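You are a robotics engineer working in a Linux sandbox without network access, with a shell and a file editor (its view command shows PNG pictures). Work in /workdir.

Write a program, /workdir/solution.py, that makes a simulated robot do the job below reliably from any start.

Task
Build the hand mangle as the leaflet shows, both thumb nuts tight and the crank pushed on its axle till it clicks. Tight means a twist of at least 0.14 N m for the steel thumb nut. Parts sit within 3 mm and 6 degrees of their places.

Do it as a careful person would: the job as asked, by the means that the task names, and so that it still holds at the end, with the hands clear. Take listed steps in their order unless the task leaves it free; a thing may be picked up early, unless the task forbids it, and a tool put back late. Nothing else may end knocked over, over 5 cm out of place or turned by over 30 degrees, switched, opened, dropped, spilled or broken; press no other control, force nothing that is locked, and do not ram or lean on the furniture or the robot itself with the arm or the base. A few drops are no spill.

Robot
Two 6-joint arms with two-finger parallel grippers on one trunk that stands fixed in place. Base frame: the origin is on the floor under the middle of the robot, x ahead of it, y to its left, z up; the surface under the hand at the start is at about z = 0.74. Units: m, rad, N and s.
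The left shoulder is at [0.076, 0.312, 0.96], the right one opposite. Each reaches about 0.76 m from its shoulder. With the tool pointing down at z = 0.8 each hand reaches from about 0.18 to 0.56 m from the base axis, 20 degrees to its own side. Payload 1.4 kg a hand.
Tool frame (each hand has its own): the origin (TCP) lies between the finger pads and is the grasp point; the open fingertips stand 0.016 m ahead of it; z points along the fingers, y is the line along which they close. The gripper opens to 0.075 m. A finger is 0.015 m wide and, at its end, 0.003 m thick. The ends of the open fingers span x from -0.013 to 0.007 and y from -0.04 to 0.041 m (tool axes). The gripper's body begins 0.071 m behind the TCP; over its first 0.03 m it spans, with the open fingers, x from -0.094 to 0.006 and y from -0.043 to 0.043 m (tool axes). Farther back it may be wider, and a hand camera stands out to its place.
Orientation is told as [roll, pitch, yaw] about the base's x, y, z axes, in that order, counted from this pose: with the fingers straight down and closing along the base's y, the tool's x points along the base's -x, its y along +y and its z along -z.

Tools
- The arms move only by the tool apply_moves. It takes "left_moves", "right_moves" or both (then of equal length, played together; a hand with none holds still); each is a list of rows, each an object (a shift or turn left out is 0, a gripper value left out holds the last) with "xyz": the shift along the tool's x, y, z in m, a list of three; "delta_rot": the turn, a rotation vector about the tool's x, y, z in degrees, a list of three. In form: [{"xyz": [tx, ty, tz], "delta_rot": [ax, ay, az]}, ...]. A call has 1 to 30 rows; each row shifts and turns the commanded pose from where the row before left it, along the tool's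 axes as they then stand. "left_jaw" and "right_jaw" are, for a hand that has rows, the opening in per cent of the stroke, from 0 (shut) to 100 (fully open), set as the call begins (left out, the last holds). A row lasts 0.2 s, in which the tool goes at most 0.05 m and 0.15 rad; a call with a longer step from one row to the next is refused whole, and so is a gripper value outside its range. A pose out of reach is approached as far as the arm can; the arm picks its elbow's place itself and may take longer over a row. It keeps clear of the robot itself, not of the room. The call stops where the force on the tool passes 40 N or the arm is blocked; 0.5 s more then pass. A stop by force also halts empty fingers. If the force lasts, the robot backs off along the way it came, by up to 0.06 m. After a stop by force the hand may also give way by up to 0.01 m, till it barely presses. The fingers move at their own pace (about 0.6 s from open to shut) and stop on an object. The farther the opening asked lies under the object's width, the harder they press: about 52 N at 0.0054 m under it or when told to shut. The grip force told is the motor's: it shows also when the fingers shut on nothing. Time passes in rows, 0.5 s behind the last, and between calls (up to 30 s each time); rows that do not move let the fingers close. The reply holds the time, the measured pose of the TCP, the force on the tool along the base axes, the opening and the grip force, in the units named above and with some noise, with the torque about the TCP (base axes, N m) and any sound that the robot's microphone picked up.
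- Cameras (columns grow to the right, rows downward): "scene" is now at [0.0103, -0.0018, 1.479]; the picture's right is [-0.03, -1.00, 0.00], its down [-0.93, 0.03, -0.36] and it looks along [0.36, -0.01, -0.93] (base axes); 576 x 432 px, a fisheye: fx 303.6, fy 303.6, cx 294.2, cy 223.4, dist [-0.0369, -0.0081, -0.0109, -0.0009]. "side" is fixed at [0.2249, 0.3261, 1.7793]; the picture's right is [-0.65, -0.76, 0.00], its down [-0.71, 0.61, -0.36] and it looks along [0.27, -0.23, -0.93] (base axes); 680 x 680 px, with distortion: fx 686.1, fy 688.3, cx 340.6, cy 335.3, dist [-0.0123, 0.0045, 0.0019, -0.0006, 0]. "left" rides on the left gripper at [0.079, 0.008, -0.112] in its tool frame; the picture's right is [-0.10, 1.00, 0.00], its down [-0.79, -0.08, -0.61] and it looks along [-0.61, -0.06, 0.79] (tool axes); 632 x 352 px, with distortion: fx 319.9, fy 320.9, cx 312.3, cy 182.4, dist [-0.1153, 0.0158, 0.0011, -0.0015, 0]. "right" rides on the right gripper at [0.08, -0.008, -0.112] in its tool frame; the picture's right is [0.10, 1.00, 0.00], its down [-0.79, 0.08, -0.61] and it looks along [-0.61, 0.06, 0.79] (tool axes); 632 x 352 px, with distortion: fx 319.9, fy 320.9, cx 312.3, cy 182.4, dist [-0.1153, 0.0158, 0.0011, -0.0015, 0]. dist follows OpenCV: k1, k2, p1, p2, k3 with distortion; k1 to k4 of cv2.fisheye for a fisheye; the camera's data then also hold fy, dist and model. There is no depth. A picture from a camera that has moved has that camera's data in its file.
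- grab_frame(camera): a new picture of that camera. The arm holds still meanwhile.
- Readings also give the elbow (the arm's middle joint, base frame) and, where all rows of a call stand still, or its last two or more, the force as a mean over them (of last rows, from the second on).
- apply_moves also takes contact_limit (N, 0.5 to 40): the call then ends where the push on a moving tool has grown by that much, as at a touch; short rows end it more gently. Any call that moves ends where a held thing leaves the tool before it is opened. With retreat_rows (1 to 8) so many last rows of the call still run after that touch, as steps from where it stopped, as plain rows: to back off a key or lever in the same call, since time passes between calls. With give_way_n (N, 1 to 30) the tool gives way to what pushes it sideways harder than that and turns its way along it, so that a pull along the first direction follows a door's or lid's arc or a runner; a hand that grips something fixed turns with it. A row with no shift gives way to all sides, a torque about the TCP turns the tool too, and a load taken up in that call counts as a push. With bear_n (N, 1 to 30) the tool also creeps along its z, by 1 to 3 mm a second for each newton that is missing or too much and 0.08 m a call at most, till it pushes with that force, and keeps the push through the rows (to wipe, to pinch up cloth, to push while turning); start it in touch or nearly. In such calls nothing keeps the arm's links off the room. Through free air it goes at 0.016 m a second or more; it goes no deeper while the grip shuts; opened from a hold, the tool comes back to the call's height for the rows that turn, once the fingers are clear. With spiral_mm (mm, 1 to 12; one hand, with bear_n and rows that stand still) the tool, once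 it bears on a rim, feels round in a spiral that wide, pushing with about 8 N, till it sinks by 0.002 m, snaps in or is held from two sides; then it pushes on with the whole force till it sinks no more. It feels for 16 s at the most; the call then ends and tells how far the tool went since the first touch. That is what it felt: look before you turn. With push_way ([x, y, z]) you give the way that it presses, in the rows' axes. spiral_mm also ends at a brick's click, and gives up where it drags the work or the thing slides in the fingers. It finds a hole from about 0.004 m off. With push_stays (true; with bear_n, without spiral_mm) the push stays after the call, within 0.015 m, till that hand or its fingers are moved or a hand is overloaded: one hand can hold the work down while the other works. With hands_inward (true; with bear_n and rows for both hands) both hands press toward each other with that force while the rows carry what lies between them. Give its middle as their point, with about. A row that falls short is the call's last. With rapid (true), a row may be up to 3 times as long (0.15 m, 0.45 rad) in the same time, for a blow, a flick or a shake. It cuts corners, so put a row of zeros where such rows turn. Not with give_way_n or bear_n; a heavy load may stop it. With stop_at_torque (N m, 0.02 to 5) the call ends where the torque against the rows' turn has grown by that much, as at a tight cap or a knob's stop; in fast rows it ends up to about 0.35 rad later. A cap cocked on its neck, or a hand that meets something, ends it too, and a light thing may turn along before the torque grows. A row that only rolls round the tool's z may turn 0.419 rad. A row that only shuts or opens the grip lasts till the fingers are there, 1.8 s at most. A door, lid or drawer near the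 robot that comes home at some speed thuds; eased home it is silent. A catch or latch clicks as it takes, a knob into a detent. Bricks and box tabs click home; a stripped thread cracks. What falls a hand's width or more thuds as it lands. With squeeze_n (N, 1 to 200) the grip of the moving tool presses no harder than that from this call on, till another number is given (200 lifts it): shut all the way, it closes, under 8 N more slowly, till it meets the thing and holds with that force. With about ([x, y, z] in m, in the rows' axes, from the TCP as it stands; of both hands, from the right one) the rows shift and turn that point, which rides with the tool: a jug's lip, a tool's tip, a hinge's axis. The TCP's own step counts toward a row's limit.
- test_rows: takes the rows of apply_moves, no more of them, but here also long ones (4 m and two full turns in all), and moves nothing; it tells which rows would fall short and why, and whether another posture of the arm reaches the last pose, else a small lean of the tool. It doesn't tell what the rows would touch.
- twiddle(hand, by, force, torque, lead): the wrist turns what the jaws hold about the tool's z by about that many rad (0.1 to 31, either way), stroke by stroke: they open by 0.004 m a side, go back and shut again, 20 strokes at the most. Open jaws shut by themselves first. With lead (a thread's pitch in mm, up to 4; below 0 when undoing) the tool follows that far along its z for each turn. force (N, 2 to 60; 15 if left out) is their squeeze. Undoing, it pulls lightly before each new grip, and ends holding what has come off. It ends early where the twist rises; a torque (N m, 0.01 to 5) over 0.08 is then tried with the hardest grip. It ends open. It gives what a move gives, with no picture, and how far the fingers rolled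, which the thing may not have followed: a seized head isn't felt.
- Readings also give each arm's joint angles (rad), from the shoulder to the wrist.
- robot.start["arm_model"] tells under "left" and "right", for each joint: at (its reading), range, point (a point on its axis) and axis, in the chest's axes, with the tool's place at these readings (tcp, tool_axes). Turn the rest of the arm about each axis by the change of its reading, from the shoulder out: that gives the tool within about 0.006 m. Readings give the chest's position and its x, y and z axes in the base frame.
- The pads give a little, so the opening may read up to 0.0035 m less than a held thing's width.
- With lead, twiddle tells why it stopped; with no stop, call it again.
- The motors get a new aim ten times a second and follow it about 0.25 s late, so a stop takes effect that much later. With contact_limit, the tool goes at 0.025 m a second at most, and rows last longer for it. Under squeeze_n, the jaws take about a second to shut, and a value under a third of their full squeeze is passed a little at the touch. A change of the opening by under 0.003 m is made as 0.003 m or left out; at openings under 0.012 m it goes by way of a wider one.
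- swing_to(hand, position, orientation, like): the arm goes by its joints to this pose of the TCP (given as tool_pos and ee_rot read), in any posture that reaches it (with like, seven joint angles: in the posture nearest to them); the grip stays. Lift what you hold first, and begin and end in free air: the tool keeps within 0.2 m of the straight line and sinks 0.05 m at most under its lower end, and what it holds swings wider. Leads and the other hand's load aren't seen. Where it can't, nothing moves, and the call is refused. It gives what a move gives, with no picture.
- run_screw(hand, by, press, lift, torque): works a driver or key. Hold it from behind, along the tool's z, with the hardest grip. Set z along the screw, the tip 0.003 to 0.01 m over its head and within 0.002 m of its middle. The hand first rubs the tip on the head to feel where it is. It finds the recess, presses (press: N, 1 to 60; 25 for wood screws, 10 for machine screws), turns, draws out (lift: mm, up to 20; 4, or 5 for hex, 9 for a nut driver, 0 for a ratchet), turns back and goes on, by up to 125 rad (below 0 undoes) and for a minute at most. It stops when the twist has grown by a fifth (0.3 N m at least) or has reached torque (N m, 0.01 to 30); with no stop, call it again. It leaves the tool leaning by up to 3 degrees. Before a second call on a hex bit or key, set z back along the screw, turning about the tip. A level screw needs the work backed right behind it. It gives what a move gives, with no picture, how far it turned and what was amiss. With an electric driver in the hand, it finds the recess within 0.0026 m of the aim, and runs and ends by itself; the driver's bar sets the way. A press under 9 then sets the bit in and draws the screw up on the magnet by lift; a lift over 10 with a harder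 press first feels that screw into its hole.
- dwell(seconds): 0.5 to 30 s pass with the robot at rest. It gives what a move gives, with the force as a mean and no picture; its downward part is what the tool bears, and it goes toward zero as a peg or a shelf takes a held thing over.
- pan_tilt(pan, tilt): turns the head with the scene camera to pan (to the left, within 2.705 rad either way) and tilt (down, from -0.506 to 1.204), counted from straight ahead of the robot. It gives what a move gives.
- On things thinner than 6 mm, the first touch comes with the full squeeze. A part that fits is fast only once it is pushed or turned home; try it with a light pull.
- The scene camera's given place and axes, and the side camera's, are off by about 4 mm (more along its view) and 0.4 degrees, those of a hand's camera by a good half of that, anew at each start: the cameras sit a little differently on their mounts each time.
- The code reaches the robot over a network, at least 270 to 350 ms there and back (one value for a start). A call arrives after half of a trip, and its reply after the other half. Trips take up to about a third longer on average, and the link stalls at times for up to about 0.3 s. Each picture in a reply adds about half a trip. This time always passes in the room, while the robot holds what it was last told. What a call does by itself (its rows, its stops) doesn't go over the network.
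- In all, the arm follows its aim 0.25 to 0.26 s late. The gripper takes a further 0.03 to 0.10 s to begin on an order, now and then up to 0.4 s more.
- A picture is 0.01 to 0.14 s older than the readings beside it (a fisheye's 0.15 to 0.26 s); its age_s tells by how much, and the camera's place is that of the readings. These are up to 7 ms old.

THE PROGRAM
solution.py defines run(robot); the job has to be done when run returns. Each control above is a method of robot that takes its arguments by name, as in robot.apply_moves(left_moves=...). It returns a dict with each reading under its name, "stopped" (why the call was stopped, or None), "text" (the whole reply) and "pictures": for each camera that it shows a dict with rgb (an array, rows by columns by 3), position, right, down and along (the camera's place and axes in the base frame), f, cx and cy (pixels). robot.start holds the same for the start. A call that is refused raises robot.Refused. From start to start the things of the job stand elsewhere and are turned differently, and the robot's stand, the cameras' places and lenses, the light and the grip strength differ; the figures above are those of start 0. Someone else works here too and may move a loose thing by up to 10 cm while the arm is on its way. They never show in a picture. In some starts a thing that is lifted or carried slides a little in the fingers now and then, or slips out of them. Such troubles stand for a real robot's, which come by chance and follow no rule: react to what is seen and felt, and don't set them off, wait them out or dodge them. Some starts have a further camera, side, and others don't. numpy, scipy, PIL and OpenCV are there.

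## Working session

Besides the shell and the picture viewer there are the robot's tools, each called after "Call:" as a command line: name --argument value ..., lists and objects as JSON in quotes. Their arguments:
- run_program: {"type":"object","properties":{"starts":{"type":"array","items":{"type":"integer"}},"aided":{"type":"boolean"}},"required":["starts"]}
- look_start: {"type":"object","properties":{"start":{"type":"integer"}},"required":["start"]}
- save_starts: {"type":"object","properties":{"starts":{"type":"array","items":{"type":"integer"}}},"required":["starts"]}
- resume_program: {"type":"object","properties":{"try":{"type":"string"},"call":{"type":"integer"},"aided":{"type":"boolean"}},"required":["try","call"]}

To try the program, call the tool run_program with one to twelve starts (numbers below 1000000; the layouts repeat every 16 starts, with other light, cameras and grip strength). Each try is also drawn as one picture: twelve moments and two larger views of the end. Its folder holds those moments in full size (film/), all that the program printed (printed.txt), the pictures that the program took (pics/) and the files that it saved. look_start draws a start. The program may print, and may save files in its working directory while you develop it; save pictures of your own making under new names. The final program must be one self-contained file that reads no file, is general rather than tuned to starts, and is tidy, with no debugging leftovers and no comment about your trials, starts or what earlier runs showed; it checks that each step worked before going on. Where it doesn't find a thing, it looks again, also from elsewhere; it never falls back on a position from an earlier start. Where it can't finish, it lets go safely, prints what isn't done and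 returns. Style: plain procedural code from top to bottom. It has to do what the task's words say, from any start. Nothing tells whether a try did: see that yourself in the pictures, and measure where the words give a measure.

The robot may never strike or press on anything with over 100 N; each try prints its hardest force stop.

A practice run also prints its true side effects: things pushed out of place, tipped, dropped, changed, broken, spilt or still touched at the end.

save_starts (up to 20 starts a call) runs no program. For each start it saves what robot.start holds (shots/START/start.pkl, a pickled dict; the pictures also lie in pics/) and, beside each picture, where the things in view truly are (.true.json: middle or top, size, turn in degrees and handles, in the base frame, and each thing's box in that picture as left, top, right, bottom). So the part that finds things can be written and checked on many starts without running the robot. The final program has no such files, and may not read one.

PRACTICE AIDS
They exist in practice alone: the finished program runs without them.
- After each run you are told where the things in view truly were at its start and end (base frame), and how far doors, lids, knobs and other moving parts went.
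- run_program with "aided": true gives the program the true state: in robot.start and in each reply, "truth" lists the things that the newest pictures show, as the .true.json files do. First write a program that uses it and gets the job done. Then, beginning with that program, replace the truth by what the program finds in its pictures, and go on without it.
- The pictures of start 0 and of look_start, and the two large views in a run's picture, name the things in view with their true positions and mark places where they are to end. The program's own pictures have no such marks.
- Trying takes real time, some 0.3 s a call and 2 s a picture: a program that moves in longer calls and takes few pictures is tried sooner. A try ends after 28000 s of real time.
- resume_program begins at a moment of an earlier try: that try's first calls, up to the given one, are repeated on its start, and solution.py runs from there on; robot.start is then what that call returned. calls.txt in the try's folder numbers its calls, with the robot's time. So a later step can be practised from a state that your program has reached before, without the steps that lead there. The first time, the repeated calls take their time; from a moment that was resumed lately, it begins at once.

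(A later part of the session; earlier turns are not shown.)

```bash
cd /workdir && cat src/a_geometry.py src/b_shapes.py src/c_belief.py
```

```text
"""Builds the hand mangle.

Everything is reckoned in the frame of the work board: the origin lies on the board under the middle of the
mangle's base, x points away from the robot, y along the rollers, z up. Shapes are given in mm, poses in m.
"""
import collections
import contextlib
import itertools
import os

os.environ.setdefault("OMP_NUM_THREADS", "1")
os.environ.setdefault("OPENBLAS_NUM_THREADS", "1")

import cv2
import numpy as np
from scipy.spatial import ConvexHull
from scipy.spatial.transform import Rotation

cv2.setNumThreads(1)
MM = 1e-3
DEG = np.pi / 180
EX, EY, EZ = np.eye(3)


# ---------------------------------------------------------------- poses (single or stacked)

def unit(v):
    return v / np.maximum(np.linalg.norm(v, axis=-1, keepdims=True), 1e-12)


def pose(R=np.eye(3), p=(0, 0, 0)):
    T = np.zeros(np.broadcast_shapes(np.shape(R)[:-2], np.shape(p)[:-1]) + (4, 4))
    T[..., :3, :3], T[..., :3, 3], T[..., 3, 3] = R, p, 1
    return T


def shift(p):
    return pose(p=p)


def at(x=0, y=0, z=0):
    return shift(np.array([x, y, z]) * MM)


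def spin(v):
    v = np.array(v, float)
    return pose(Rotation.from_rotvec(v.reshape(-1, 3)).as_matrix().reshape(v.shape[:-1] + (3, 3)))


def turn(axis, angle):
    return spin(np.multiply.outer(angle, axis))


def twist(x):
    return pose(spin(x[..., 3:])[..., :3, :3], x[..., :3])


def untwist(T):
    v = Rotation.from_matrix(T[..., :3, :3].reshape(-1, 3, 3)).as_rotvec()
    return np.concatenate([T[..., :3, 3], v.reshape(T.shape[:-2] + (3,))], -1)


def inv(T):
    R = np.swapaxes(T[..., :3, :3], -1, -2)
    return pose(R, -(R @ T[..., :3, 3:])[..., 0])


def move(T, P):
    P = np.asarray(P)
    if P.ndim == 1:
        return T[..., :3, :3] @ P + T[..., :3, 3]
    return P @ np.swapaxes(T[..., :3, :3], -1, -2) + T[..., None, :3, 3]


def adjoint(T):
    R, p = T[:3, :3], T[:3, 3]
    return np.block([[R, np.cross(p, R.T).T], [np.zeros((3, 3)), R]])


def bend(a, b):
    """The shortest turn that takes direction a into direction b."""
    axis = np.cross(a, b)
    return turn(unit(axis), np.arctan2(np.linalg.norm(axis), np.dot(a, b)))


def about(point, R):
    return shift(point) @ R @ shift(-np.asarray(point))


def grid(*axes):
    return np.stack(np.meshgrid(*axes, indexing='ij'), -1).reshape(-1, len(axes))


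def products(*sets):
    out = np.eye(4)[None]
    for s in sets:
        out = (out[:, None] @ np.reshape(s, (1, -1, 4, 4))).reshape(-1, 4, 4)
    return out


def turns(axis, n):
    return turn(axis, np.arange(n) * 2 * np.pi / n)


# ---------------------------------------------------------------- the arms' kinematics

SIDE = {'left': 1, 'right': -1}
OTHER = {'left': 'right', 'right': 'left'}
DOWN = turn(EY, np.pi)
Q_LOW = np.array([-2.583, -1.535, 0.035, -1.535, 0.035, -2.059])
Q_HIGH = np.array([3.019, 2.059, 3.054, 1.535, 3.106, 2.059])
FLANGE = at(166.3, 0, -44) @ turn(EY, np.pi / 2)


def chain(hand, q):
    """The frames of elbow, wrist and tool at the joint angles q, in the robot's base frame."""
    s = SIDE[hand]
    upper = at(60, 300 * s, 960) @ turn(EZ, -s * q[..., 0]) @ at(20) @ turn(EY, q[..., 1])
    elbow = upper @ at(z=264) @ turn(EY, q[..., 2] - np.pi / 2)
    wrist = elbow @ at(245, 0, 60) @ turn(EY, q[..., 3])
    return elbow, wrist, wrist @ at(74) @ turn(EZ, s * (q[..., 4] - np.pi / 2)) @ turn(EX, -s * q[..., 5]) @ FLANGE


def forward(hand, q):
    return chain(hand, q)[2]


def inverse(hand, T):
    """Joint angles for the tool poses T, and the room left to the nearest limit (rad; negative: out of reach)."""
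    s = SIDE[hand]
    F = T @ inv(FLANGE)
    W = F[..., :3, 3] - [0.06, 0.3 * s, 0.96]
    swing = np.arctan2(W[..., 1], W[..., 0])
    R = turn(EZ, -swing) @ F
    pitch, yaw = np.arctan2(-R[..., 2, 0], R[..., 0, 0]), np.arcsin(R[..., 1, 0].clip(-1, 1))
    roll = np.arctan2(-R[..., 1, 2], R[..., 1, 1])
    r, h = np.hypot(W[..., 0], W[..., 1]) - 0.02 - 0.074 * np.cos(pitch), W[..., 2] + 0.074 * np.sin(pitch)
    a, b = 0.264, np.hypot(0.245, 0.06)
    c = (r * r + h * h - a * a - b * b) / (2 * a * b)
    knee = np.arccos(c.clip(-1, 1))
    q1 = np.arctan2(r, h) - np.arctan2(b * np.sin(knee), a + b * np.cos(knee))
    q2 = knee + np.arctan2(0.06, 0.245)
    q = np.stack([-s * swing, q1, q2, pitch - q1 - q2 + np.pi / 2, np.pi / 2 + s * yaw, -s * roll], -1)
    return q, np.minimum(np.minimum(q - Q_LOW, Q_HIGH - q).min(-1), (0.97 - c) * 1.5)


def jacobian(hand, q, point=(0, 0, 0)):
    """How a point of the tool shifts and how the tool turns (base axes) with each joint."""
    T = forward(hand, np.asarray(q)[..., None, :] + np.eye(7, 6) * 1e-6) @ shift(point)
    D = T[..., :6, :, :] - T[..., 6:, :, :]
    S = D[..., :3, :3] @ np.swapaxes(T[..., 6:, :3, :3], -1, -2)
    return np.swapaxes(np.concatenate([D[..., :3, 3], S[..., [2, 0, 1], [1, 2, 0]]], -1), -1, -2) / 1e-6


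# ---------------------------------------------------------------- shapes, made of convex pieces

GLOSSY = ('steel', 'grey')


def hull(points, colour, blunt=0):
    """A convex piece. The edges of a blunt one are rounded and count for less in a picture."""
    V = np.array(points, float) * MM
    H = ConvexHull(V)
    planes, face = np.unique(H.equations.round(7) + 0., axis=0, return_inverse=True)
    edges = [(*V[np.delete(corners, k)], planes[face[i], :3], planes[face[j], :3])
             for i, corners in enumerate(H.simplices) for k, j in enumerate(H.neighbors[i])
             if i < j and planes[face[i], :3] @ planes[face[j], :3] < 0.9999]
    V = V[H.vertices]
    mid = (V.min(0) + V.max(0)) / 2
    return dict(V=V, planes=planes, edges=edges, colour=colour, blunt=blunt, faces=H.points[H.simplices],
                mid=mid, radius=np.linalg.norm(V - mid, axis=1).max())


def box(x, y, z, colour, blunt=0):
    return hull(grid(x, y, z), colour, blunt)


def circle(r, h, centre=(0, 0), axis=2, n=28):
    a = np.arange(n) * 2 * np.pi / n
    return np.roll(np.c_[centre[0] + r * np.cos(a), centre[1] + r * np.sin(a), np.full(n, h)], axis + 1, axis=1)


def rod(profile, colour, centre=(0, 0), axis=2):
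    return hull(np.vstack([circle(r, h, centre, axis) for r, h in profile]), colour)


def outside(pieces, P):
    """How far the points P lie outside the pieces, at least."""
    return np.min([(P @ c['planes'][:, :3].T + c['planes'][:, 3]).max(-1) for c in pieces], axis=0)


def shape(pieces, holes=(), step=3):
    """Pieces with points along their edges. A row of 'edges' holds place, direction, the two faces' normals,
    weight, sort (0 a corner, 1 a crease, 2 the rim of a hole, 3 a line on a round surface), spacing and gloss."""
    rows = []
    for c in pieces:
        for a, b, m, n in c['edges']:
            length = np.linalg.norm(b - a)
            count = max(1, round(min(length / MM / step, 6 + length / MM / step / 2)))
            rows += [np.r_[a + (t + .5) / count * (b - a), (b - a) / length, m, n, 1 / (1 + c['blunt']),
                           3 * (m @ n > .93), length / count, c['colour'] in GLOSSY] for t in range(count)]
    E = np.array(rows)
    out, side = unit(E[:, 6:9] + E[:, 9:12]), unit(E[:, 6:9] - E[:, 9:12])
    over, left, right = (outside(pieces, E[:, :3] + 2e-4 * d) < 0 for d in (out, side, -side))
    crease = over & (left != right) & (E[:, 13] == 0)
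    E[crease, 13] = 1
    E = E[crease | ~(over | left | right)]
    for r, h, centre, axis, sign in holes:
        C = circle(r, h, centre, axis, 16) * MM
        normal, outward = np.eye(3)[axis] * sign, unit(C - C.mean(0))
        E = np.vstack([E, np.c_[C, np.cross(normal, outward), [normal] * 16, -outward, [[1, 2, r * MM * .4, 0]] * 16]])
    V = np.vstack([c['V'] for c in pieces])
    mid = (V.min(0) + V.max(0)) / 2
    return dict(pieces=pieces, edges=E, V=V, mid=mid, radius=np.linalg.norm(V - mid, axis=1).max())


def skin(pieces, step):
    """Points all over the pieces' surfaces, about step mm apart."""
    P = [c['V'] for c in pieces]
    for corners in np.concatenate([c['faces'] for c in pieces]):
        n = int(np.linalg.norm(corners - np.roll(corners, 1, 0), axis=1).max() / MM / step * 2) + 1
        w = grid(np.arange(n + 1), np.arange(n + 1))
        w = w[w.sum(1) <= n] / n
        P.append(np.c_[w, 1 - w.sum(1)] @ corners)
    P = np.vstack(P)
    P = P[outside(pieces, P) > -1e-5]
    P = P[np.argsort(-np.linalg.norm(P - P.mean(0), axis=1))]
    return P[np.unique(np.floor(P / MM / step + .5), axis=0, return_index=True)[1]]


BOTH = (1, -1)
BOARD_X, BOARD_Y, TABLE_X, TABLE_Z = (-249, 99), (-384.5, 361.3), -285, -11
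FRAME_JIGS, ROLLER_JIGS, APRON_JIG, BAR_JIG = (-20, 55), (341, 277), -255, (-190, -10)
STUD_X, STUD_Y, STUD_TOP, BASE_TOP, FRAME_TOP, SOCKET_X = 17.5, 97, 160, 22, 116, -55


def board_shape():
    P = [box(BOARD_X, BOARD_Y, (TABLE_Z, 0), 'brown')]
    for s in BOTH:
        P += [box((x + 9 * s, x + 15.8 * s), (171, 219), (0, 12), 'wood') for x in FRAME_JIGS]
        P += [box((-65 + 52 * e, -65 + 68 * e), (y + 16.4 * s, y + 21.3 * s), (0, 8), 'wood')
              for y in ROLLER_JIGS for e in BOTH]
        P += [box((-15 + 61 * s, -15 + 68.6 * s), (-30, 30), (0, 7), 'wood'),
              box((-45, 15), (131.2 * s, 138.7 * s), (0, 7), 'wood'),
              box((-35, 35), (APRON_JIG + 6.6 * s, APRON_JIG + 13.4 * s), (0, 12.2), 'wood')]
    return shape(P, step=4)


def base_shape():
    P = [box((-75, 44), (-129, 129), (0, BASE_TOP), 'wood', 9)]
    for s in BOTH:
        P += [hull([(x, STUD_Y * s + e * y, BASE_TOP + z) for x in (-27, 27)
                    for y, z in ((8.6, 0), (14, 0), (14, 6), (10.4, 6), (8.6, 3))], 'green', 1) for e in BOTH]
        P += [box((28.8 * s, 31.5 * s), (-50, 50), (BASE_TOP, 27), 'wood', 1),
              box((SOCKET_X + 6.7 * s, SOCKET_X + 12.9 * s), (-58, 58), (BASE_TOP, 36), 'wood'),
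              box((SOCKET_X - 6.7, SOCKET_X + 6.7), (50.7 * s, 58 * s), (BASE_TOP, 36), 'wood'),
              rod([(3, BASE_TOP), (3.1, STUD_TOP - 2), (1.8, STUD_TOP)], 'steel', (STUD_X * s, STUD_Y * s))]
    return shape(P)


def frame_shape():
    P = [box((7.2 * s, 28 * s), (-7.8, 7.8), (0, 94), 'green') for s in BOTH]
    return shape(P + [box((-7.2, 7.2), (-7.8, 7.8), (0, 22), 'green')], [(3.7, 94, (STUD_X, 0), 2, 1)], 2)


def bearing_shape(colour, upper):
    """An H of two flanges and a web with a V groove; the upper one is upside down and has a pin."""
    P = []
    cheek = ((13, 0), (9.8, 0), (8.5, 3), (8.5, 15.7), (9.8, 18.7), (13, 18.7))
    for s in BOTH:
        parts = [[(s * x, y, z) for y in (-13, 13) for x, z in ((0, 0), (5.3, 0), (6.6, 3), (6.6, 18.7), (0, 12.1))]]
        parts += [[(s * x, e * y, z) for y, z in cheek for x in (13, 6.6 if z else 5.3)] for e in BOTH]
        P += [hull([(x, y, 18.7 - z if upper else z) for x, y, z in part], colour) for part in parts]
    if upper:
        P.append(rod([(4, 18.7), (4, 25.7), (2.5, 27.7)], colour))
    return shape(P, step=1.5)


def roller_shape(colour, long_end):
    return shape([rod([(17, -83), (17, 83)], colour, axis=1)] +
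                 [rod([(6, 83 * s), (6, (end - 1.5) * s), (4.5, end * s)], 'steel', axis=1)
                  for s, end in ((1, 115), (-1, long_end))], step=2.5)


def pan_shape():
    P = [box((-26.2, 26.2), (-79.2, 79.2), (0, 1.5), 'grey')]
    corner = ((26.2, 76.8), (27.8, 76.8), (26.6, 79.6), (23.8, 80.8), (23.8, 79.2))
    for s in BOTH:
        P += [box((26.2 * s, 27.8 * s), (-76.8, 76.8), (0, 18), 'grey'), box((-23.8, 23.8), (79.2 * s, 80.8 * s), (0, 18), 'grey')]
        P += [hull([(s * x, e * y, z) for x, y in corner for z in (0, 18)], 'grey', 3) for e in BOTH]
    return shape(P)


def finger_shape(s):
    knuckle = [(x, s * y, -11) for x in (-26, 6.5) for y in (0, 7.5)]
    tip = [(x, s * y, 16) for x in (-6.5, 6.5) for y in (0, 2.8)]
    root = [(x, s * y, z) for x in (-72, 6.5) for y in (4.4, 25) for z in (-53, -62)]
    return shape([hull(tip + knuckle, 'black'), hull(knuckle + root, 'black', 3)])


SHAPES = dict(
    board=board_shape(), base=base_shape(), frame=frame_shape(), pan=pan_shape(),
    lower_bearing=bearing_shape('brass', False), upper_bearing=bearing_shape('black', True),
    lower_roller=roller_shape('cream', 115), upper_roller=roller_shape('blue', 138),
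    buffer=shape([rod([(8.9, 0), (10.1, 6), (10.1, 10), (8.9, 16)], 'red')],
                 [(4.6, 16, (0, 0), 2, 1), (4.6, 0, (0, 0), 2, -1)], 1.5),
    bar=shape([box((-27, 27), (-112, 112), (0, 14), 'wood')],
              [(3.8, 14, (STUD_X * s, STUD_Y * s), 2, 1) for s in BOTH]),
    nut=shape([rod([(6, 0), (6, 6)], 'steel'), rod([(12, 6), (12, 17)], 'steel')],
              [(3.3, 17, (0, 0), 2, 1), (3.3, 0, (0, 0), 2, -1)], 1.5),
    apron=shape([box((-6, 6), (-50, 50), (0, 47.5), 'wood'), box((-19.7, 19.7), (-74.7, 74.7), (47.5, 55.7), 'wood', 1)]),
    crank=shape([rod([(12, 0), (12, -21)], 'red', axis=1), box((-11.6, 11.6), (-18.4, -11.7), (-71.4, -9.6), 'red', 1),
                 rod([(12, -18.4), (12, -58), (10, -60)], 'wood', (-60, 0), 1)], [(7.6, 0, (0, 0), 1, 1)], 2))
FINGERS = {s: finger_shape(s) for s in BOTH}
PALM = shape([box((-94, 8), (-48, 48), (-101, -64), 'black')], step=50)
WRIST = shape([rod([(40, -101), (52, -150), (52, -260)], 'black', (-44, 0)), box((0, 100), (-18, 18), (-140, -104), 'black')], step=900)
FOREARM = shape([hull([(x, y, x / 4 + z) for x in (-40, 290) for y in (-48, 48) for z in (-55, 55)], 'white')], step=900)
HAND_ZONE = shape([box((-130, 135), (-88, 88), (-290, -65), 'white'),
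                   hull([*grid((-130, 45), (-88, 88), [-65]), *grid((-40, 40), (-70, 70), [45])], 'white')], step=900)
LEAFLET = hull([(x + z * .25, y, z) for x in (122, 300) for y in (-290, 330) for z in (-11, 320)], 'white')
ROOM = shape([box((-280, 900), (-900, 900), (-60, TABLE_Z), 'wood'), LEAFLET,
              box((-280, 400), (-900, -500), (-11, 45), 'white')], step=900)
UNKNOWN = shape([box((-290, 120), (-460, 400), (-11, 35), 'white')], step=900)
APRON_ZONE = shape([box((-23, 23), (-78, 78), (0, 59), 'wood')], step=900)
TRUNK = shape([box((-200, 170), (-440, 440), (787, 864), 'black'), box((-200, 70), (-80, 80), (0, 1600), 'black')] +
              [box((0, 116), (252 * s, 348 * s), (840, 1010), 'black') for s in BOTH], step=900)


# ---------------------------------------------------------------- what is known: one Kalman filter
# Its state holds where the robot stands, how each arm and camera differs from its readings, and where each
# thing lies. A thing's pose is given on the board or, while it is held, in the tool.

KINDS = dict(base='base', pan='pan', frame_1='frame', frame_2='frame', lower_bearing_1='lower_bearing',
             lower_bearing_2='lower_bearing', lower_roller='lower_roller', upper_roller='upper_roller',
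             upper_bearing_1='upper_bearing', upper_bearing_2='upper_bearing', buffer_1='buffer', buffer_2='buffer',
             bar='bar', nut_1='nut', nut_2='nut', apron='apron', crank='crank')
AXIS = dict(nut=EZ, buffer=EZ, lower_roller=EY, upper_roller=EY)
SKIN = {kind: skin(SHAPES[kind]['pieces'], max(5, SHAPES[kind]['radius'] / MM / 10)) for kind in set(KINDS.values())}
ARM_TERMS = dict(zero=([0] * 6, [15, 25, 25, 45, 45, 45]), flex=([0, -12, -5, -35, -80, 0], [1, 15, 15, 30, 60, 40]),
                 play=([-2, -1, 0, 0, -1, -.5], [1.5] * 6), mount=([0] * 6, [9, 5, 5, 6, 12, 2]),
                 eye=([0] * 6, [3, 3, 3, 4, 4, 4]), drift=([0] * 6, [.8, .8, .8, 2.5, 2.5, 2.5]))
SLOT = {key: np.arange(6) + 6 * i for i, key in
        enumerate(['stand', 'head', *itertools.product(SIDE, ARM_TERMS), *KINDS])}
USUAL_LAG = np.array([[5, 18, 17, 11, 13, 11], [-4, -19, -11, -11, -13, -12]]) * 1e-3  # turning back, and on
STIFFNESS = np.array([80, 80, 80, 13, 10, 10])
WEIGHT_AT = np.array([-40, 0, -100]) * MM
world = {}
things = {}
arms = {}
album = []


def begin(start):
    """Sets up the filter from the first readings."""
    n = 6 * len(SLOT)
    world.update(X=np.zeros(n), P=np.eye(n) * 1e-6, stand=at(-550, 0, -751), home=None, last={}, misses=[], clicks=0,
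                 intent=None, failed=[], staged=[], tight=set())
    things.clear()
    album.clear()
    for hand in SIDE:
        tool = read_tool(start, hand)
        q = inverse(hand, tool)[0]
        arms[hand] = dict(q=q, aim=q, seen_at=q, opening=start[hand + '_opening'], lag=USUAL_LAG.copy(),
                          sighted=False, adrift=False, busy=False, lens=start['pictures'][hand],
                          eye=inv(tool) @ read_camera(start['pictures'][hand]))
        for term, (mean, spread) in ARM_TERMS.items():
            forget((hand, term), np.array(spread) * 1e-3)
            world['X'][SLOT[hand, term]] = np.array(mean) * 1e-3


def read_tool(reply, hand):
    return pose(Rotation.from_euler('xyz', reply[hand + '_ee_rot']).as_matrix(), reply[hand + '_tool_pos']) @ DOWN


def read_camera(picture):
    u, _, v = np.linalg.svd(np.array([picture['right'], picture['down'], picture['along']], float).T)
    return pose(u @ v, picture['position'])


def spread(mm, mrad):
    return np.r_[np.ones(3) * mm, np.ones(3) * mrad] * 1e-3


def forget(key, sigma):
    i = SLOT[key]
    world['X'][i] = world['P'][i] = world['P'][:, i] = 0
    world['P'][i, i] = np.square(sigma)


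def loosen(key, sigma):
    world['P'][SLOT[key], SLOT[key]] += np.square(sigma)


def own_doubt(kind, T, sigma):
    """The covariance of a shape's twist, from the spread of its middle along the axes that T is given in."""
    A = adjoint(pose(T[:3, :3].T, SHAPES[kind]['mid']))
    return A @ np.diag(np.square(sigma)) @ A.T


def unsettle(name, sigma):
    """Allows for a thing having moved, along the axes of the board or of the hand that holds it."""
    world['P'][np.ix_(SLOT[name], SLOT[name])] += own_doubt(KINDS[name], own_pose(name), sigma)


def put(name, T, sigma, hand=None, seat=None):
    """Takes a thing to be at T; sigma is along the axes of the board, or of the hand that holds it.
    A thing that is built in also has its seat."""
    things[name] = dict(T=T, hand=hand, seat=seat)
    if not hand:
        world['last'][name] = T
    forget(name, sigma)
    world['P'][np.ix_(SLOT[name], SLOT[name])] = own_doubt(KINDS[name], T, sigma)


def stand(X=None):
    """The robot's base frame on the board."""
    return twist((world['X'] if X is None else X)[..., SLOT['stand']]) @ world['stand']


def table():
    """The place where the board was found, seen from where it is now."""
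    return at() if world['home'] is None else stand() @ inv(world['home'])


def arm_frame(hand, X):
    shoulder = at(60, 300 * SIDE[hand], 960)
    return stand(X) @ shoulder @ twist(X[..., SLOT[hand, 'mount']]) @ inv(shoulder)


def joint_error(hand, q, lag, X):
    lever = jacobian(hand, q, WEIGHT_AT)[..., 2, :]
    return X[..., SLOT[hand, 'zero']] + X[..., SLOT[hand, 'flex']] * lever + X[..., SLOT[hand, 'play']] * np.tanh(lag / .003)


def tool(hand, q=None, X=None):
    """Where the tool truly is when the joints read q."""
    X, arm = world['X'] if X is None else X, arms[hand]
    q = arm['q'] if q is None else q
    true = q + joint_error(hand, q, arm['aim'] - arm['q'], X)
    return arm_frame(hand, X) @ forward(hand, true) @ twist(X[..., SLOT[hand, 'drift']])


def joints(hand, T, exact=True):
    """The joint readings that bring the tool to T, and the room left to the joints' limits."""
    X, arm = world['X'], arms[hand]
    true, room = inverse(hand, inv(arm_frame(hand, X)) @ T @ inv(twist(X[SLOT[hand, 'drift']])))
    q = true - joint_error(hand, arm['q'], arm['aim'] - arm['q'], X)
    if exact:
        q = true - joint_error(hand, q, arm['aim'] - arm['q'], X)
    return q, np.minimum(np.minimum(q - Q_LOW, Q_HIGH - q).min(-1), room + .05)


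def own_pose(name, X=None):
    return things[name]['T'] @ twist((world['X'] if X is None else X)[SLOT[name]])


def where(name):
    hand = things[name]['hand']
    return tool(hand) @ own_pose(name) if hand else own_pose(name)


def held(hand):
    return next((name for name, thing in things.items() if thing['hand'] == hand), None)


def lost():
    """Where the things were last that are missing now; they may still be there."""
    return {name: T for name, T in world['last'].items() if name not in things}


def built_in():
    return [name for name, thing in things.items() if thing['seat'] is not None]


def jolt(mm):
    """Allows for a shift of the base in its jig, with all that is built on it."""
    A = np.zeros((len(world['X']), 6))
    for name in {'base', *built_in()} & things.keys():
        A[SLOT[name]] = adjoint(inv(own_pose(name))) * np.array([1, 1, 0, 0, 0, 7]) * mm * MM
    world['P'] += A @ A.T


def shape_of(name):
    return SHAPES[KINDS[name]]


def bulk_of(name):
    """The shape that others have to keep clear of. The apron tips over easily as long as it stands free."""
    return APRON_ZONE if name == 'apron' and name not in built_in() else shape_of(name)


def middle(name):
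    return move(where(name), shape_of(name)['mid'])
```

```bash
cd /workdir && cat src/d_seeing.py
```

```text
# ---------------------------------------------------------------- fitting shapes to a picture's edges

FINGER_NAMES = ('finger_1', 'finger_2')


def project(pic, P):
    """Points in the camera's frame to pixels."""
    z = np.maximum(P[..., 2], 1e-3)
    x, y, d = P[..., 0] / z, P[..., 1] / z, pic['dist']
    r2 = x * x + y * y
    if pic['model'] == 'fisheye':
        r = np.sqrt(r2) + 1e-9
        t = np.arctan(r)
        s = t * np.polyval([d[3], d[2], d[1], d[0], 1], t * t) / r
        u, v = x * s, y * s
    else:
        r2 = np.minimum(r2, 2.5)
        s = 1 + r2 * (d[0] + r2 * (d[1] + r2 * d[4]))
        u, v = x * s + 2 * d[2] * x * y + d[3] * (r2 + 2 * x * x), y * s + d[2] * (r2 + 2 * y * y) + 2 * d[3] * x * y
    return np.stack([pic['f'] * u + pic['cx'], pic['fy'] * v + pic['cy']], -1)


def in_picture(pic, P, border=3):
    uv, size = project(pic, P), np.array(pic['rgb'].shape[1::-1])
    return (P[..., 2] > .02) & ((uv > border) & (uv < size - 1 - border)).all(-1)


def sample(image, uv):
    flat = uv.reshape(-1, 2).astype(np.float32)
    padded = np.vstack([flat, np.zeros((1000 - len(flat) % 1000, 2), np.float32)]).reshape(-1, 1000, 2)
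    values = cv2.remap(image, padded, None, cv2.INTER_LINEAR, borderMode=cv2.BORDER_REPLICATE)
    return values.reshape(padded.size // 2, -1)[:len(flat)].reshape(*uv.shape[:-1], *image.shape[2:])


def camera(pic, X=None):
    X, hand = world['X'] if X is None else X, pic['hand']
    if 'view' in pic:
        return pic['view']
    if hand:
        return tool(hand, X=X) @ arms[hand]['eye'] @ twist(X[..., SLOT[hand, 'eye']])
    return stand(X) @ pic['read'] @ twist(X[..., SLOT['head']])


def camera_on(pic, carrier, X):
    """The camera's pose on the board (carrier None) or in a hand's tool."""
    if carrier is None:
        return camera(pic, X)
    if carrier == pic['hand']:
        return arms[carrier]['eye'] @ twist(X[..., SLOT[carrier, 'eye']])
    return inv(tool(carrier, X=X)) @ camera(pic, X)


def carrier_of(pic, name):
    return pic['hand'] if name in FINGER_NAMES else things[name]['hand'] if name in things else None


def bodies(pic, X=None):
    """All that a picture may show: name -> (shape, pose in the camera's frame)."""
    X, hand = world['X'] if X is None else X, pic['hand']
    seen = {carrier: inv(camera_on(pic, carrier, X)) for carrier in {None, hand, *(thing['hand'] for thing in things.values())}}
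    out = {'board': (SHAPES['board'], seen[None])}
    if hand:
        out['palm'] = (PALM, seen[hand])
        out.update({name: (FINGERS[s], seen[hand] @ shift(EY * s * pic['opening'] / 2)) for name, s in zip(FINGER_NAMES, BOTH)})
    out.update({('arm', k): (body, seen[None] @ T) for k, (body, T) in enumerate(pic['other_arm'])})
    out.update({name: (shape_of(name), seen[None] @ T) for name, T in lost().items()})
    out.update({name: (shape_of(name), seen[thing['hand']] @ own_pose(name, X)) for name, thing in things.items()})
    return out


def hidden(P, posed):
    """Which points (camera's frame) lie behind one of the posed shapes."""
    distance = np.linalg.norm(P, axis=1)
    rays, out = P / distance[:, None], np.zeros(len(P), bool)
    for body, M in posed:
        for c in body['pieces']:
            mid = move(M, c['mid'])
            near = np.flatnonzero(~out & (mid @ mid - (rays @ mid) ** 2 < c['radius'] ** 2))
            if len(near):
                normals = c['planes'][:, :3] @ M[:3, :3].T
                slope = rays[near] @ normals.T
                t = (normals @ M[:3, 3] - c['planes'][:, 3] - 8e-5) / np.where(np.abs(slope) < 1e-9, 1e-9, slope)
                enter, leave = np.where(slope < 0, t, 0).max(1), np.where(slope >= 0, t, 9).min(1)
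                out[near[enter < np.minimum(leave, distance[near])]] = True
    return out


def facing_edges(body, eye):
    """The edge points that face an eye (shape's frame)."""
    E = body['edges']
    ray = unit(eye - E[:, :3])
    a, b = (ray * E[:, 6:9]).sum(1), (ray * E[:, 9:12]).sum(1)
    low, high = np.minimum(a, b), np.maximum(a, b)
    return np.flatnonzero(np.choose(E[:, 13].astype(int), [(high > 0) & ((low < 0) | (low > .08)), low > 0, a > .2, a * b < 0]))


def edge_weight(E, eye):
    """An outline counts for more than an edge between two faces in view."""
    ray = eye - E[:, :3]
    return E[:, 12] * np.where(np.minimum((ray * E[:, 6:9]).sum(1), (ray * E[:, 9:12]).sum(1)) > 0, .5, 1)


def lit(upward):
    """Glossy steel stands out where it faces up; elsewhere it mirrors what it lies on."""
    return np.clip(.15 + 2 * upward, .15, 1)


def visible_edges(pic, posed, names):
    found = {}
    for name in names:
        body, M = posed[name]
        i = facing_edges(body, inv(M)[:3, 3])
        C = move(M, body['edges'][i, :3])
        inside = in_picture(pic, C)
        found[name] = i[inside], C[inside]
    covered = hidden(np.vstack([C for i, C in found.values()]), posed.values())
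    parts = np.split(covered, np.cumsum([len(i) for i, C in found.values()]))
    return {name: i[~part] for (name, (i, C)), part in zip(found.items(), parts) if (~part).sum() > 5}


def edge_geometry(pic, body, M, i):
    """For edge points: pixel, normal in the picture, how a twist of the shape moves them along it, and weight."""
    E = body['edges'][i]
    C = move(M, E[:, :3])
    uv = project(pic, C)
    D = np.stack([project(pic, C + 1e-5 * M[:3, k]) - uv for k in range(3)], 2) / 1e-5
    tangent = np.einsum('nij,nj->ni', D, E[:, 3:6])
    normal = unit(tangent)[:, ::-1] * [1, -1]
    g = np.einsum('ni,nij->nj', normal, D)
    weight = edge_weight(E, inv(M)[:3, 3]) * np.minimum(np.linalg.norm(tangent, axis=1) * E[:, 14] / 3, 1)
    weight *= lit(unit(E[:, 6:9] + E[:, 9:12]) @ (pic['up'] @ M[:3, :3]) + 2 * (1 - E[:, 15]))
    return uv, normal, np.c_[g, np.cross(E[:, :3], g)], weight


def find_edges(pic, uv, normal, reach):
    """The offset along the normal to the likeliest edge within reach pixels, and how sure it is."""
    s = np.arange(-reach - 1.5, reach + 1.6, .5)
    across = np.array([-1.2, 0, 1.2])[:, None] * (normal[:, ::-1] * [1, -1])[:, None, None]
    line = sample(np.float32(pic['rgb']), uv[:, None, None] + s[:, None, None] * normal[:, None, None] + across).mean(2)
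    step = np.linalg.norm(line[:, 3:] - line[:, :-3], axis=2)
    contrast = step / np.sqrt((line[:, 3:] + line[:, :-3]).mean(2) / 2 + 20)
    s = (s[3:] + s[:-3]) / 2
    peak = (step[:, 1:-1] >= step[:, :-2]) & (step[:, 1:-1] > step[:, 2:])
    score = peak * np.sqrt(contrast[:, 1:-1]) * np.exp(-(s[1:-1] / reach) ** 2)
    rows, k = np.arange(len(uv)), score.argmax(1) + 1
    sure = np.clip((contrast[rows, k] - .35) / 1.5, 0, 1) * peak.any(1)
    # an edge's true place shows in the light itself, not in the picture's gamma-coded values
    light = (line + 8) ** 2
    step = np.linalg.norm(light[:, 3:] - light[:, :-3], axis=2)
    near = (k[:, None] + [-1, 0, 1]).clip(1, len(s) - 2)
    k = near[rows, step[rows[:, None], near].argmax(1)]
    a, b, c = step[rows, k - 1], step[rows, k], step[rows, k + 1]
    return s[k] + (.25 * (a - c) / np.minimum(a - 2 * b + c, -1e-6)).clip(-.5, .5), sure


def edge_terms(pic, body, M, i, reach):
    uv, normal, J, weight = edge_geometry(pic, body, M, i)
    # edges that run a rarer way say more about whether the shape is there
    common = (normal @ ((normal.T * weight) @ normal) * normal).sum(1) / (weight.sum() + 1e-9)
    return (J, *find_edges(pic, uv, normal, reach), weight, weight / (common + .15))


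def edge_evidence(terms, x, reach):
    """Robust normal equations of edge terms at the twist x, and the share of the edges that is matched."""
    J, offset, sure, weight, share = terms
    miss = offset - J @ x
    w = sure * weight / (1 + (miss * 4 / reach) ** 2) ** 2 / (reach / 2) ** 2
    return J.T @ (J * w[:, None]), J.T @ (w * offset), share @ ((sure > .12) * np.exp(-(miss / .8) ** 2)) / (share.sum() + 1e-9)


def insight(pic, name):
    """How much a picture can tell about a thing's twist."""
    posed = bodies(pic)
    seen = visible_edges(pic, posed, [name])
    if not seen:
        return np.zeros((6, 6))
    uv, normal, J, weight = edge_geometry(pic, *posed[name], seen[name])
    return J.T @ (J * weight[:, None])


def camera_slopes(pic, carrier, X):
    """How the camera's twist on a carrier depends on the state."""
    keys = ['stand', 'head'] + [(hand, term) for hand in {pic['hand'], carrier} - {None} for term in ARM_TERMS]
    used, slopes = np.concatenate([SLOT[key] for key in keys]), np.zeros((6, len(X)))
    slopes[:, used] = untwist(inv(camera_on(pic, carrier, X)) @ camera_on(pic, carrier, X + np.eye(len(X))[used] * 1e-6)).T / 1e-6
    return slopes


def fit_all(pic, X, names, reaches):
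    """One iterated update of the filter, begun at X. Returns state, information and (match, amount) per thing."""
    prior = np.linalg.inv(world['P'])
    slopes = {carrier: camera_slopes(pic, carrier, X) for carrier in {carrier_of(pic, name) for name in names}}
    H, matches = prior, {}
    for k, reach in enumerate(reaches):
        posed, blocks = bodies(pic, X), {}
        if k % 2 == 0:
            seen = visible_edges(pic, posed, names)
        for name, i in seen.items():
            body, M = posed[name]
            A = -adjoint(inv(M)) @ slopes[carrier_of(pic, name)]
            if name in things:
                A[:, SLOT[name]] += np.eye(6)
            # no shape is exact, so no picture pins it down better than this
            slack = .3 if name in FINGER_NAMES else .15
            blocks[name] = edge_terms(pic, body, M, i, reach), A, np.diag(spread(slack, slack / body['radius']) ** 2)
        dx = np.zeros(len(X))
        for _ in range(3):
            H, g = prior.copy(), prior @ (world['X'] - X)
            for name, (terms, A, noise) in blocks.items():
                h, b, match = edge_evidence(terms, A @ dx, reach)
                soften = np.linalg.inv(np.eye(6) + h @ noise)
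                H += A.T @ soften @ h @ A
                g += A.T @ soften @ b
                matches[name] = match, terms[3].sum()
            dx = np.linalg.solve(H, g)
        X = X + dx
    return X, H, matches


def edge_maps(pic):
    """For eight directions: how clearly each pixel is on an edge that runs that way (up to 127)."""
    if 'maps' not in pic:
        smooth = cv2.GaussianBlur(np.float32(pic['rgb']), (0, 0), .8)
        gx, gy = cv2.Sobel(smooth, -1, 1, 0) / 5.3, cv2.Sobel(smooth, -1, 0, 1) / 5.3
        xx, xy, yy = (gx * gx).sum(2), (gx * gy).sum(2), (gy * gy).sum(2)
        strength = np.clip((np.sqrt((xx + yy) / (smooth.mean(2) + 20)) - .3) / 1.2, 0, 1)
        angle = .5 * np.arctan2(2 * xy, xx - yy)
        pic['maps'] = np.stack([np.uint8(127 * strength * np.cos(angle - k * np.pi / 8) ** 8 + .5) for k in range(8)])
    return pic['maps']


def widened(pic, size):
    """The edge maps made size pixels lenient, with clutter counting against them and an empty border."""
    if ('wide', size) not in pic:
        wide = np.stack([cv2.GaussianBlur(cv2.dilate(m, np.ones((size, size))), (0, 0), size * .3) for m in edge_maps(pic)])
        pic['wide', size] = np.pad(np.int8(wide) - np.int8(.7 * wide.mean(0) + .5), ((0, 0), (1, 1), (1, 1)))
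    return pic['wide', size]


def support(maps, bins, uv, weights=None):
    """The mean of the maps at the pixels, between -1 and 1."""
    u, v = np.moveaxis((uv + 1.5).astype(np.int32), -1, 0)
    return np.average(maps[bins, v.clip(0, maps.shape[1] - 1), u.clip(0, maps.shape[2] - 1)], -1, weights) / 127


def direction_bins(normal):
    return np.round(np.arctan2(normal[..., 1], normal[..., 0]) / np.pi * 8).astype(int) % 8


def peaks(score, places, apart, count):
    """The indices of the best scores whose places lie apart."""
    score, best = score.astype(float), []
    while len(best) < count and score.max() > -np.inf:
        best.append(score.argmax())
        score[(np.abs(places - places[best[-1]]) <= apart).all(1)] = -np.inf
    return best


def likely_views(pic, names, doubt, count):
    """Twists of the camera, drawn from its doubt and bred toward those under which the shapes' edges are found."""
    posed = bodies(pic)
    seen = visible_edges(pic, posed, names)
    if not seen:
        return np.zeros((1, 6))
    rows = []
    for name, i in seen.items():
        body, M = posed[name]
        uv, normal, J, weight = edge_geometry(pic, body, M, i)
        rows.append(np.c_[move(M, body['edges'][i, :3]), J @ adjoint(inv(M)), direction_bins(normal), weight])
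    rows = np.vstack(rows)
    rows = rows[np.searchsorted(np.cumsum(rows[:, 10]), np.linspace(0, rows[:, 10].sum(), 252)[1:-1])]
    C, J, bins = rows[:, :3], rows[:, 3:9], rows[:, 9].astype(int)
    rng, firmness = np.random.default_rng(0), np.linalg.inv(doubt)
    trials = rng.normal(size=(count, 6)) @ np.linalg.cholesky(doubt).T * 1.2
    for width in (11, 9, 7, 5, 5, 3):
        maps = widened(pic, width)
        score = np.concatenate([support(maps, bins, project(pic, move(batch, C)))
                                for batch in np.array_split(inv(twist(trials)), len(trials) // 300 + 1)])
        score -= .002 * (trials @ firmness * trials).sum(1)
        best = trials[peaks(score, trials @ np.linalg.cholesky(J.T @ J / len(J) + 1e-3 * firmness), width / 5, 25)]
        step = np.linalg.cholesky(np.linalg.inv(J.T @ J / len(J) / (width / 4) ** 2 + 2 * firmness))
        trials = np.vstack([best, np.repeat(best, 40, 0) + rng.normal(size=(40 * len(best), 6)) @ step.T])
    return best[:4]


def agreement(matches, names, caution=10):
    """How well, and on how many edges, the named shapes agree with a picture."""
    rows = [matches[name] for name in names if name in matches]
    amount = sum(n for m, n in rows)
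    return sum(m * n for m, n in rows) / (amount + caution + 1e-9), amount


def update(pic, names, guides, search=0):
    """Fits the filter to a picture. With search, it first tries so many views for the shapes named as guides.
    Returns the state, its covariance, the matches and the guides' agreement."""
    starts, reaches, P = [world['X']], (5, 4, 3, 2, 1.5, 1.5), world['P']
    if search:
        A = camera_slopes(pic, carrier_of(pic, guides[0]), world['X'])
        doubt = A @ P @ A.T + np.diag(spread(.1, .1) ** 2)
        starts = world['X'] + likely_views(pic, guides, doubt, search) @ np.linalg.solve(doubt, A @ P)
    X, H, matches = max((fit_all(pic, X, names, reaches) for X in starts), key=lambda fit: agreement(fit[2], guides))
    wrong = [name for name, (match, amount) in matches.items() if match < .25 and name in things and name != 'base']
    if wrong:
        X, H, rest = fit_all(pic, X, [name for name in names if name not in wrong], (2, 1.5))
        matches.update(rest)
    P = np.linalg.inv(H)
    return X, (P + P.T) / 2, matches, agreement(matches, [name for name in guides if name not in wrong])


def take_picture(robot, name):
    hand = name if name in SIDE else None
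    pic = dict(robot.grab_frame(camera=name)['pictures'][name], hand=hand, other_arm=[], matches={})
    pic.update(read=read_camera(pic), up=read_camera(pic)[2, :3])
    if hand:
        pic.update(opening=arms[hand]['opening'], other_arm=arm_bodies(OTHER[hand]))
    for hand, arm in arms.items():
        # an arm's unexplained error fades into a new one as the arm moves
        kept, i = np.exp(-np.linalg.norm(arm['q'] - arm['seen_at']) / .6 - .02), SLOT[hand, 'drift']
        world['X'][i] *= kept
        world['P'][i] *= kept
        world['P'][:, i] *= kept
        loosen((hand, 'drift'), np.array(ARM_TERMS['drift'][1]) * 1e-3 * np.sqrt(1 - kept ** 2))
        arm['seen_at'] = arm['q']
    loosen('stand', np.array([.1, .1, 0, 0, 0, .3]) * 1e-3)
    jolt(.1)
    for thing in things.keys() - {'base'}:
        loosen(thing, spread(.1, 1))
    return pic


def digest(pic, search=0):
    """Learns from a picture, searching more widely if it does not show what was expected."""
    hand = pic['hand']
    pic.pop('view', None)
    if hand and not arms[hand]['sighted']:
        X, P, matches, (match, amount) = update(pic, FINGER_NAMES, FINGER_NAMES, 1500)
        if match > .5:
            world.update(X=X, P=P)
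            arms[hand]['sighted'] = True
    names = ['board'] + [name for name in bodies(pic) if name in things]
    guides = ['board'] + [name for name in names[1:] if not things[name]['hand']]
    A = camera_slopes(pic, None, world['X'])
    unsure = np.diag(A @ world['P'] @ A.T)[3:].max() > .008 ** 2
    X, P, matches, (match, amount) = update(pic, names, guides, search or 4000 * unsure)
    if match < .5 and amount > 80 and hand:
        calm = world['P'].copy()
        loosen('stand', np.array([12, 12, 0, 0, 0, 25]) * 1e-3)
        loosen((hand, 'zero'), spread(8, 15))
        wider = update(pic, names, guides, 4000)
        if wider[3][0] > match + .1:
            X, P, matches, (match, amount) = wider
        world['P'] = calm
    pic.update(matches=matches, match=match, sound=match > .35 or amount <= 80)
    if pic['sound']:
        world.update(X=X, P=P)
    pic['view'] = camera(pic)
    return pic
```

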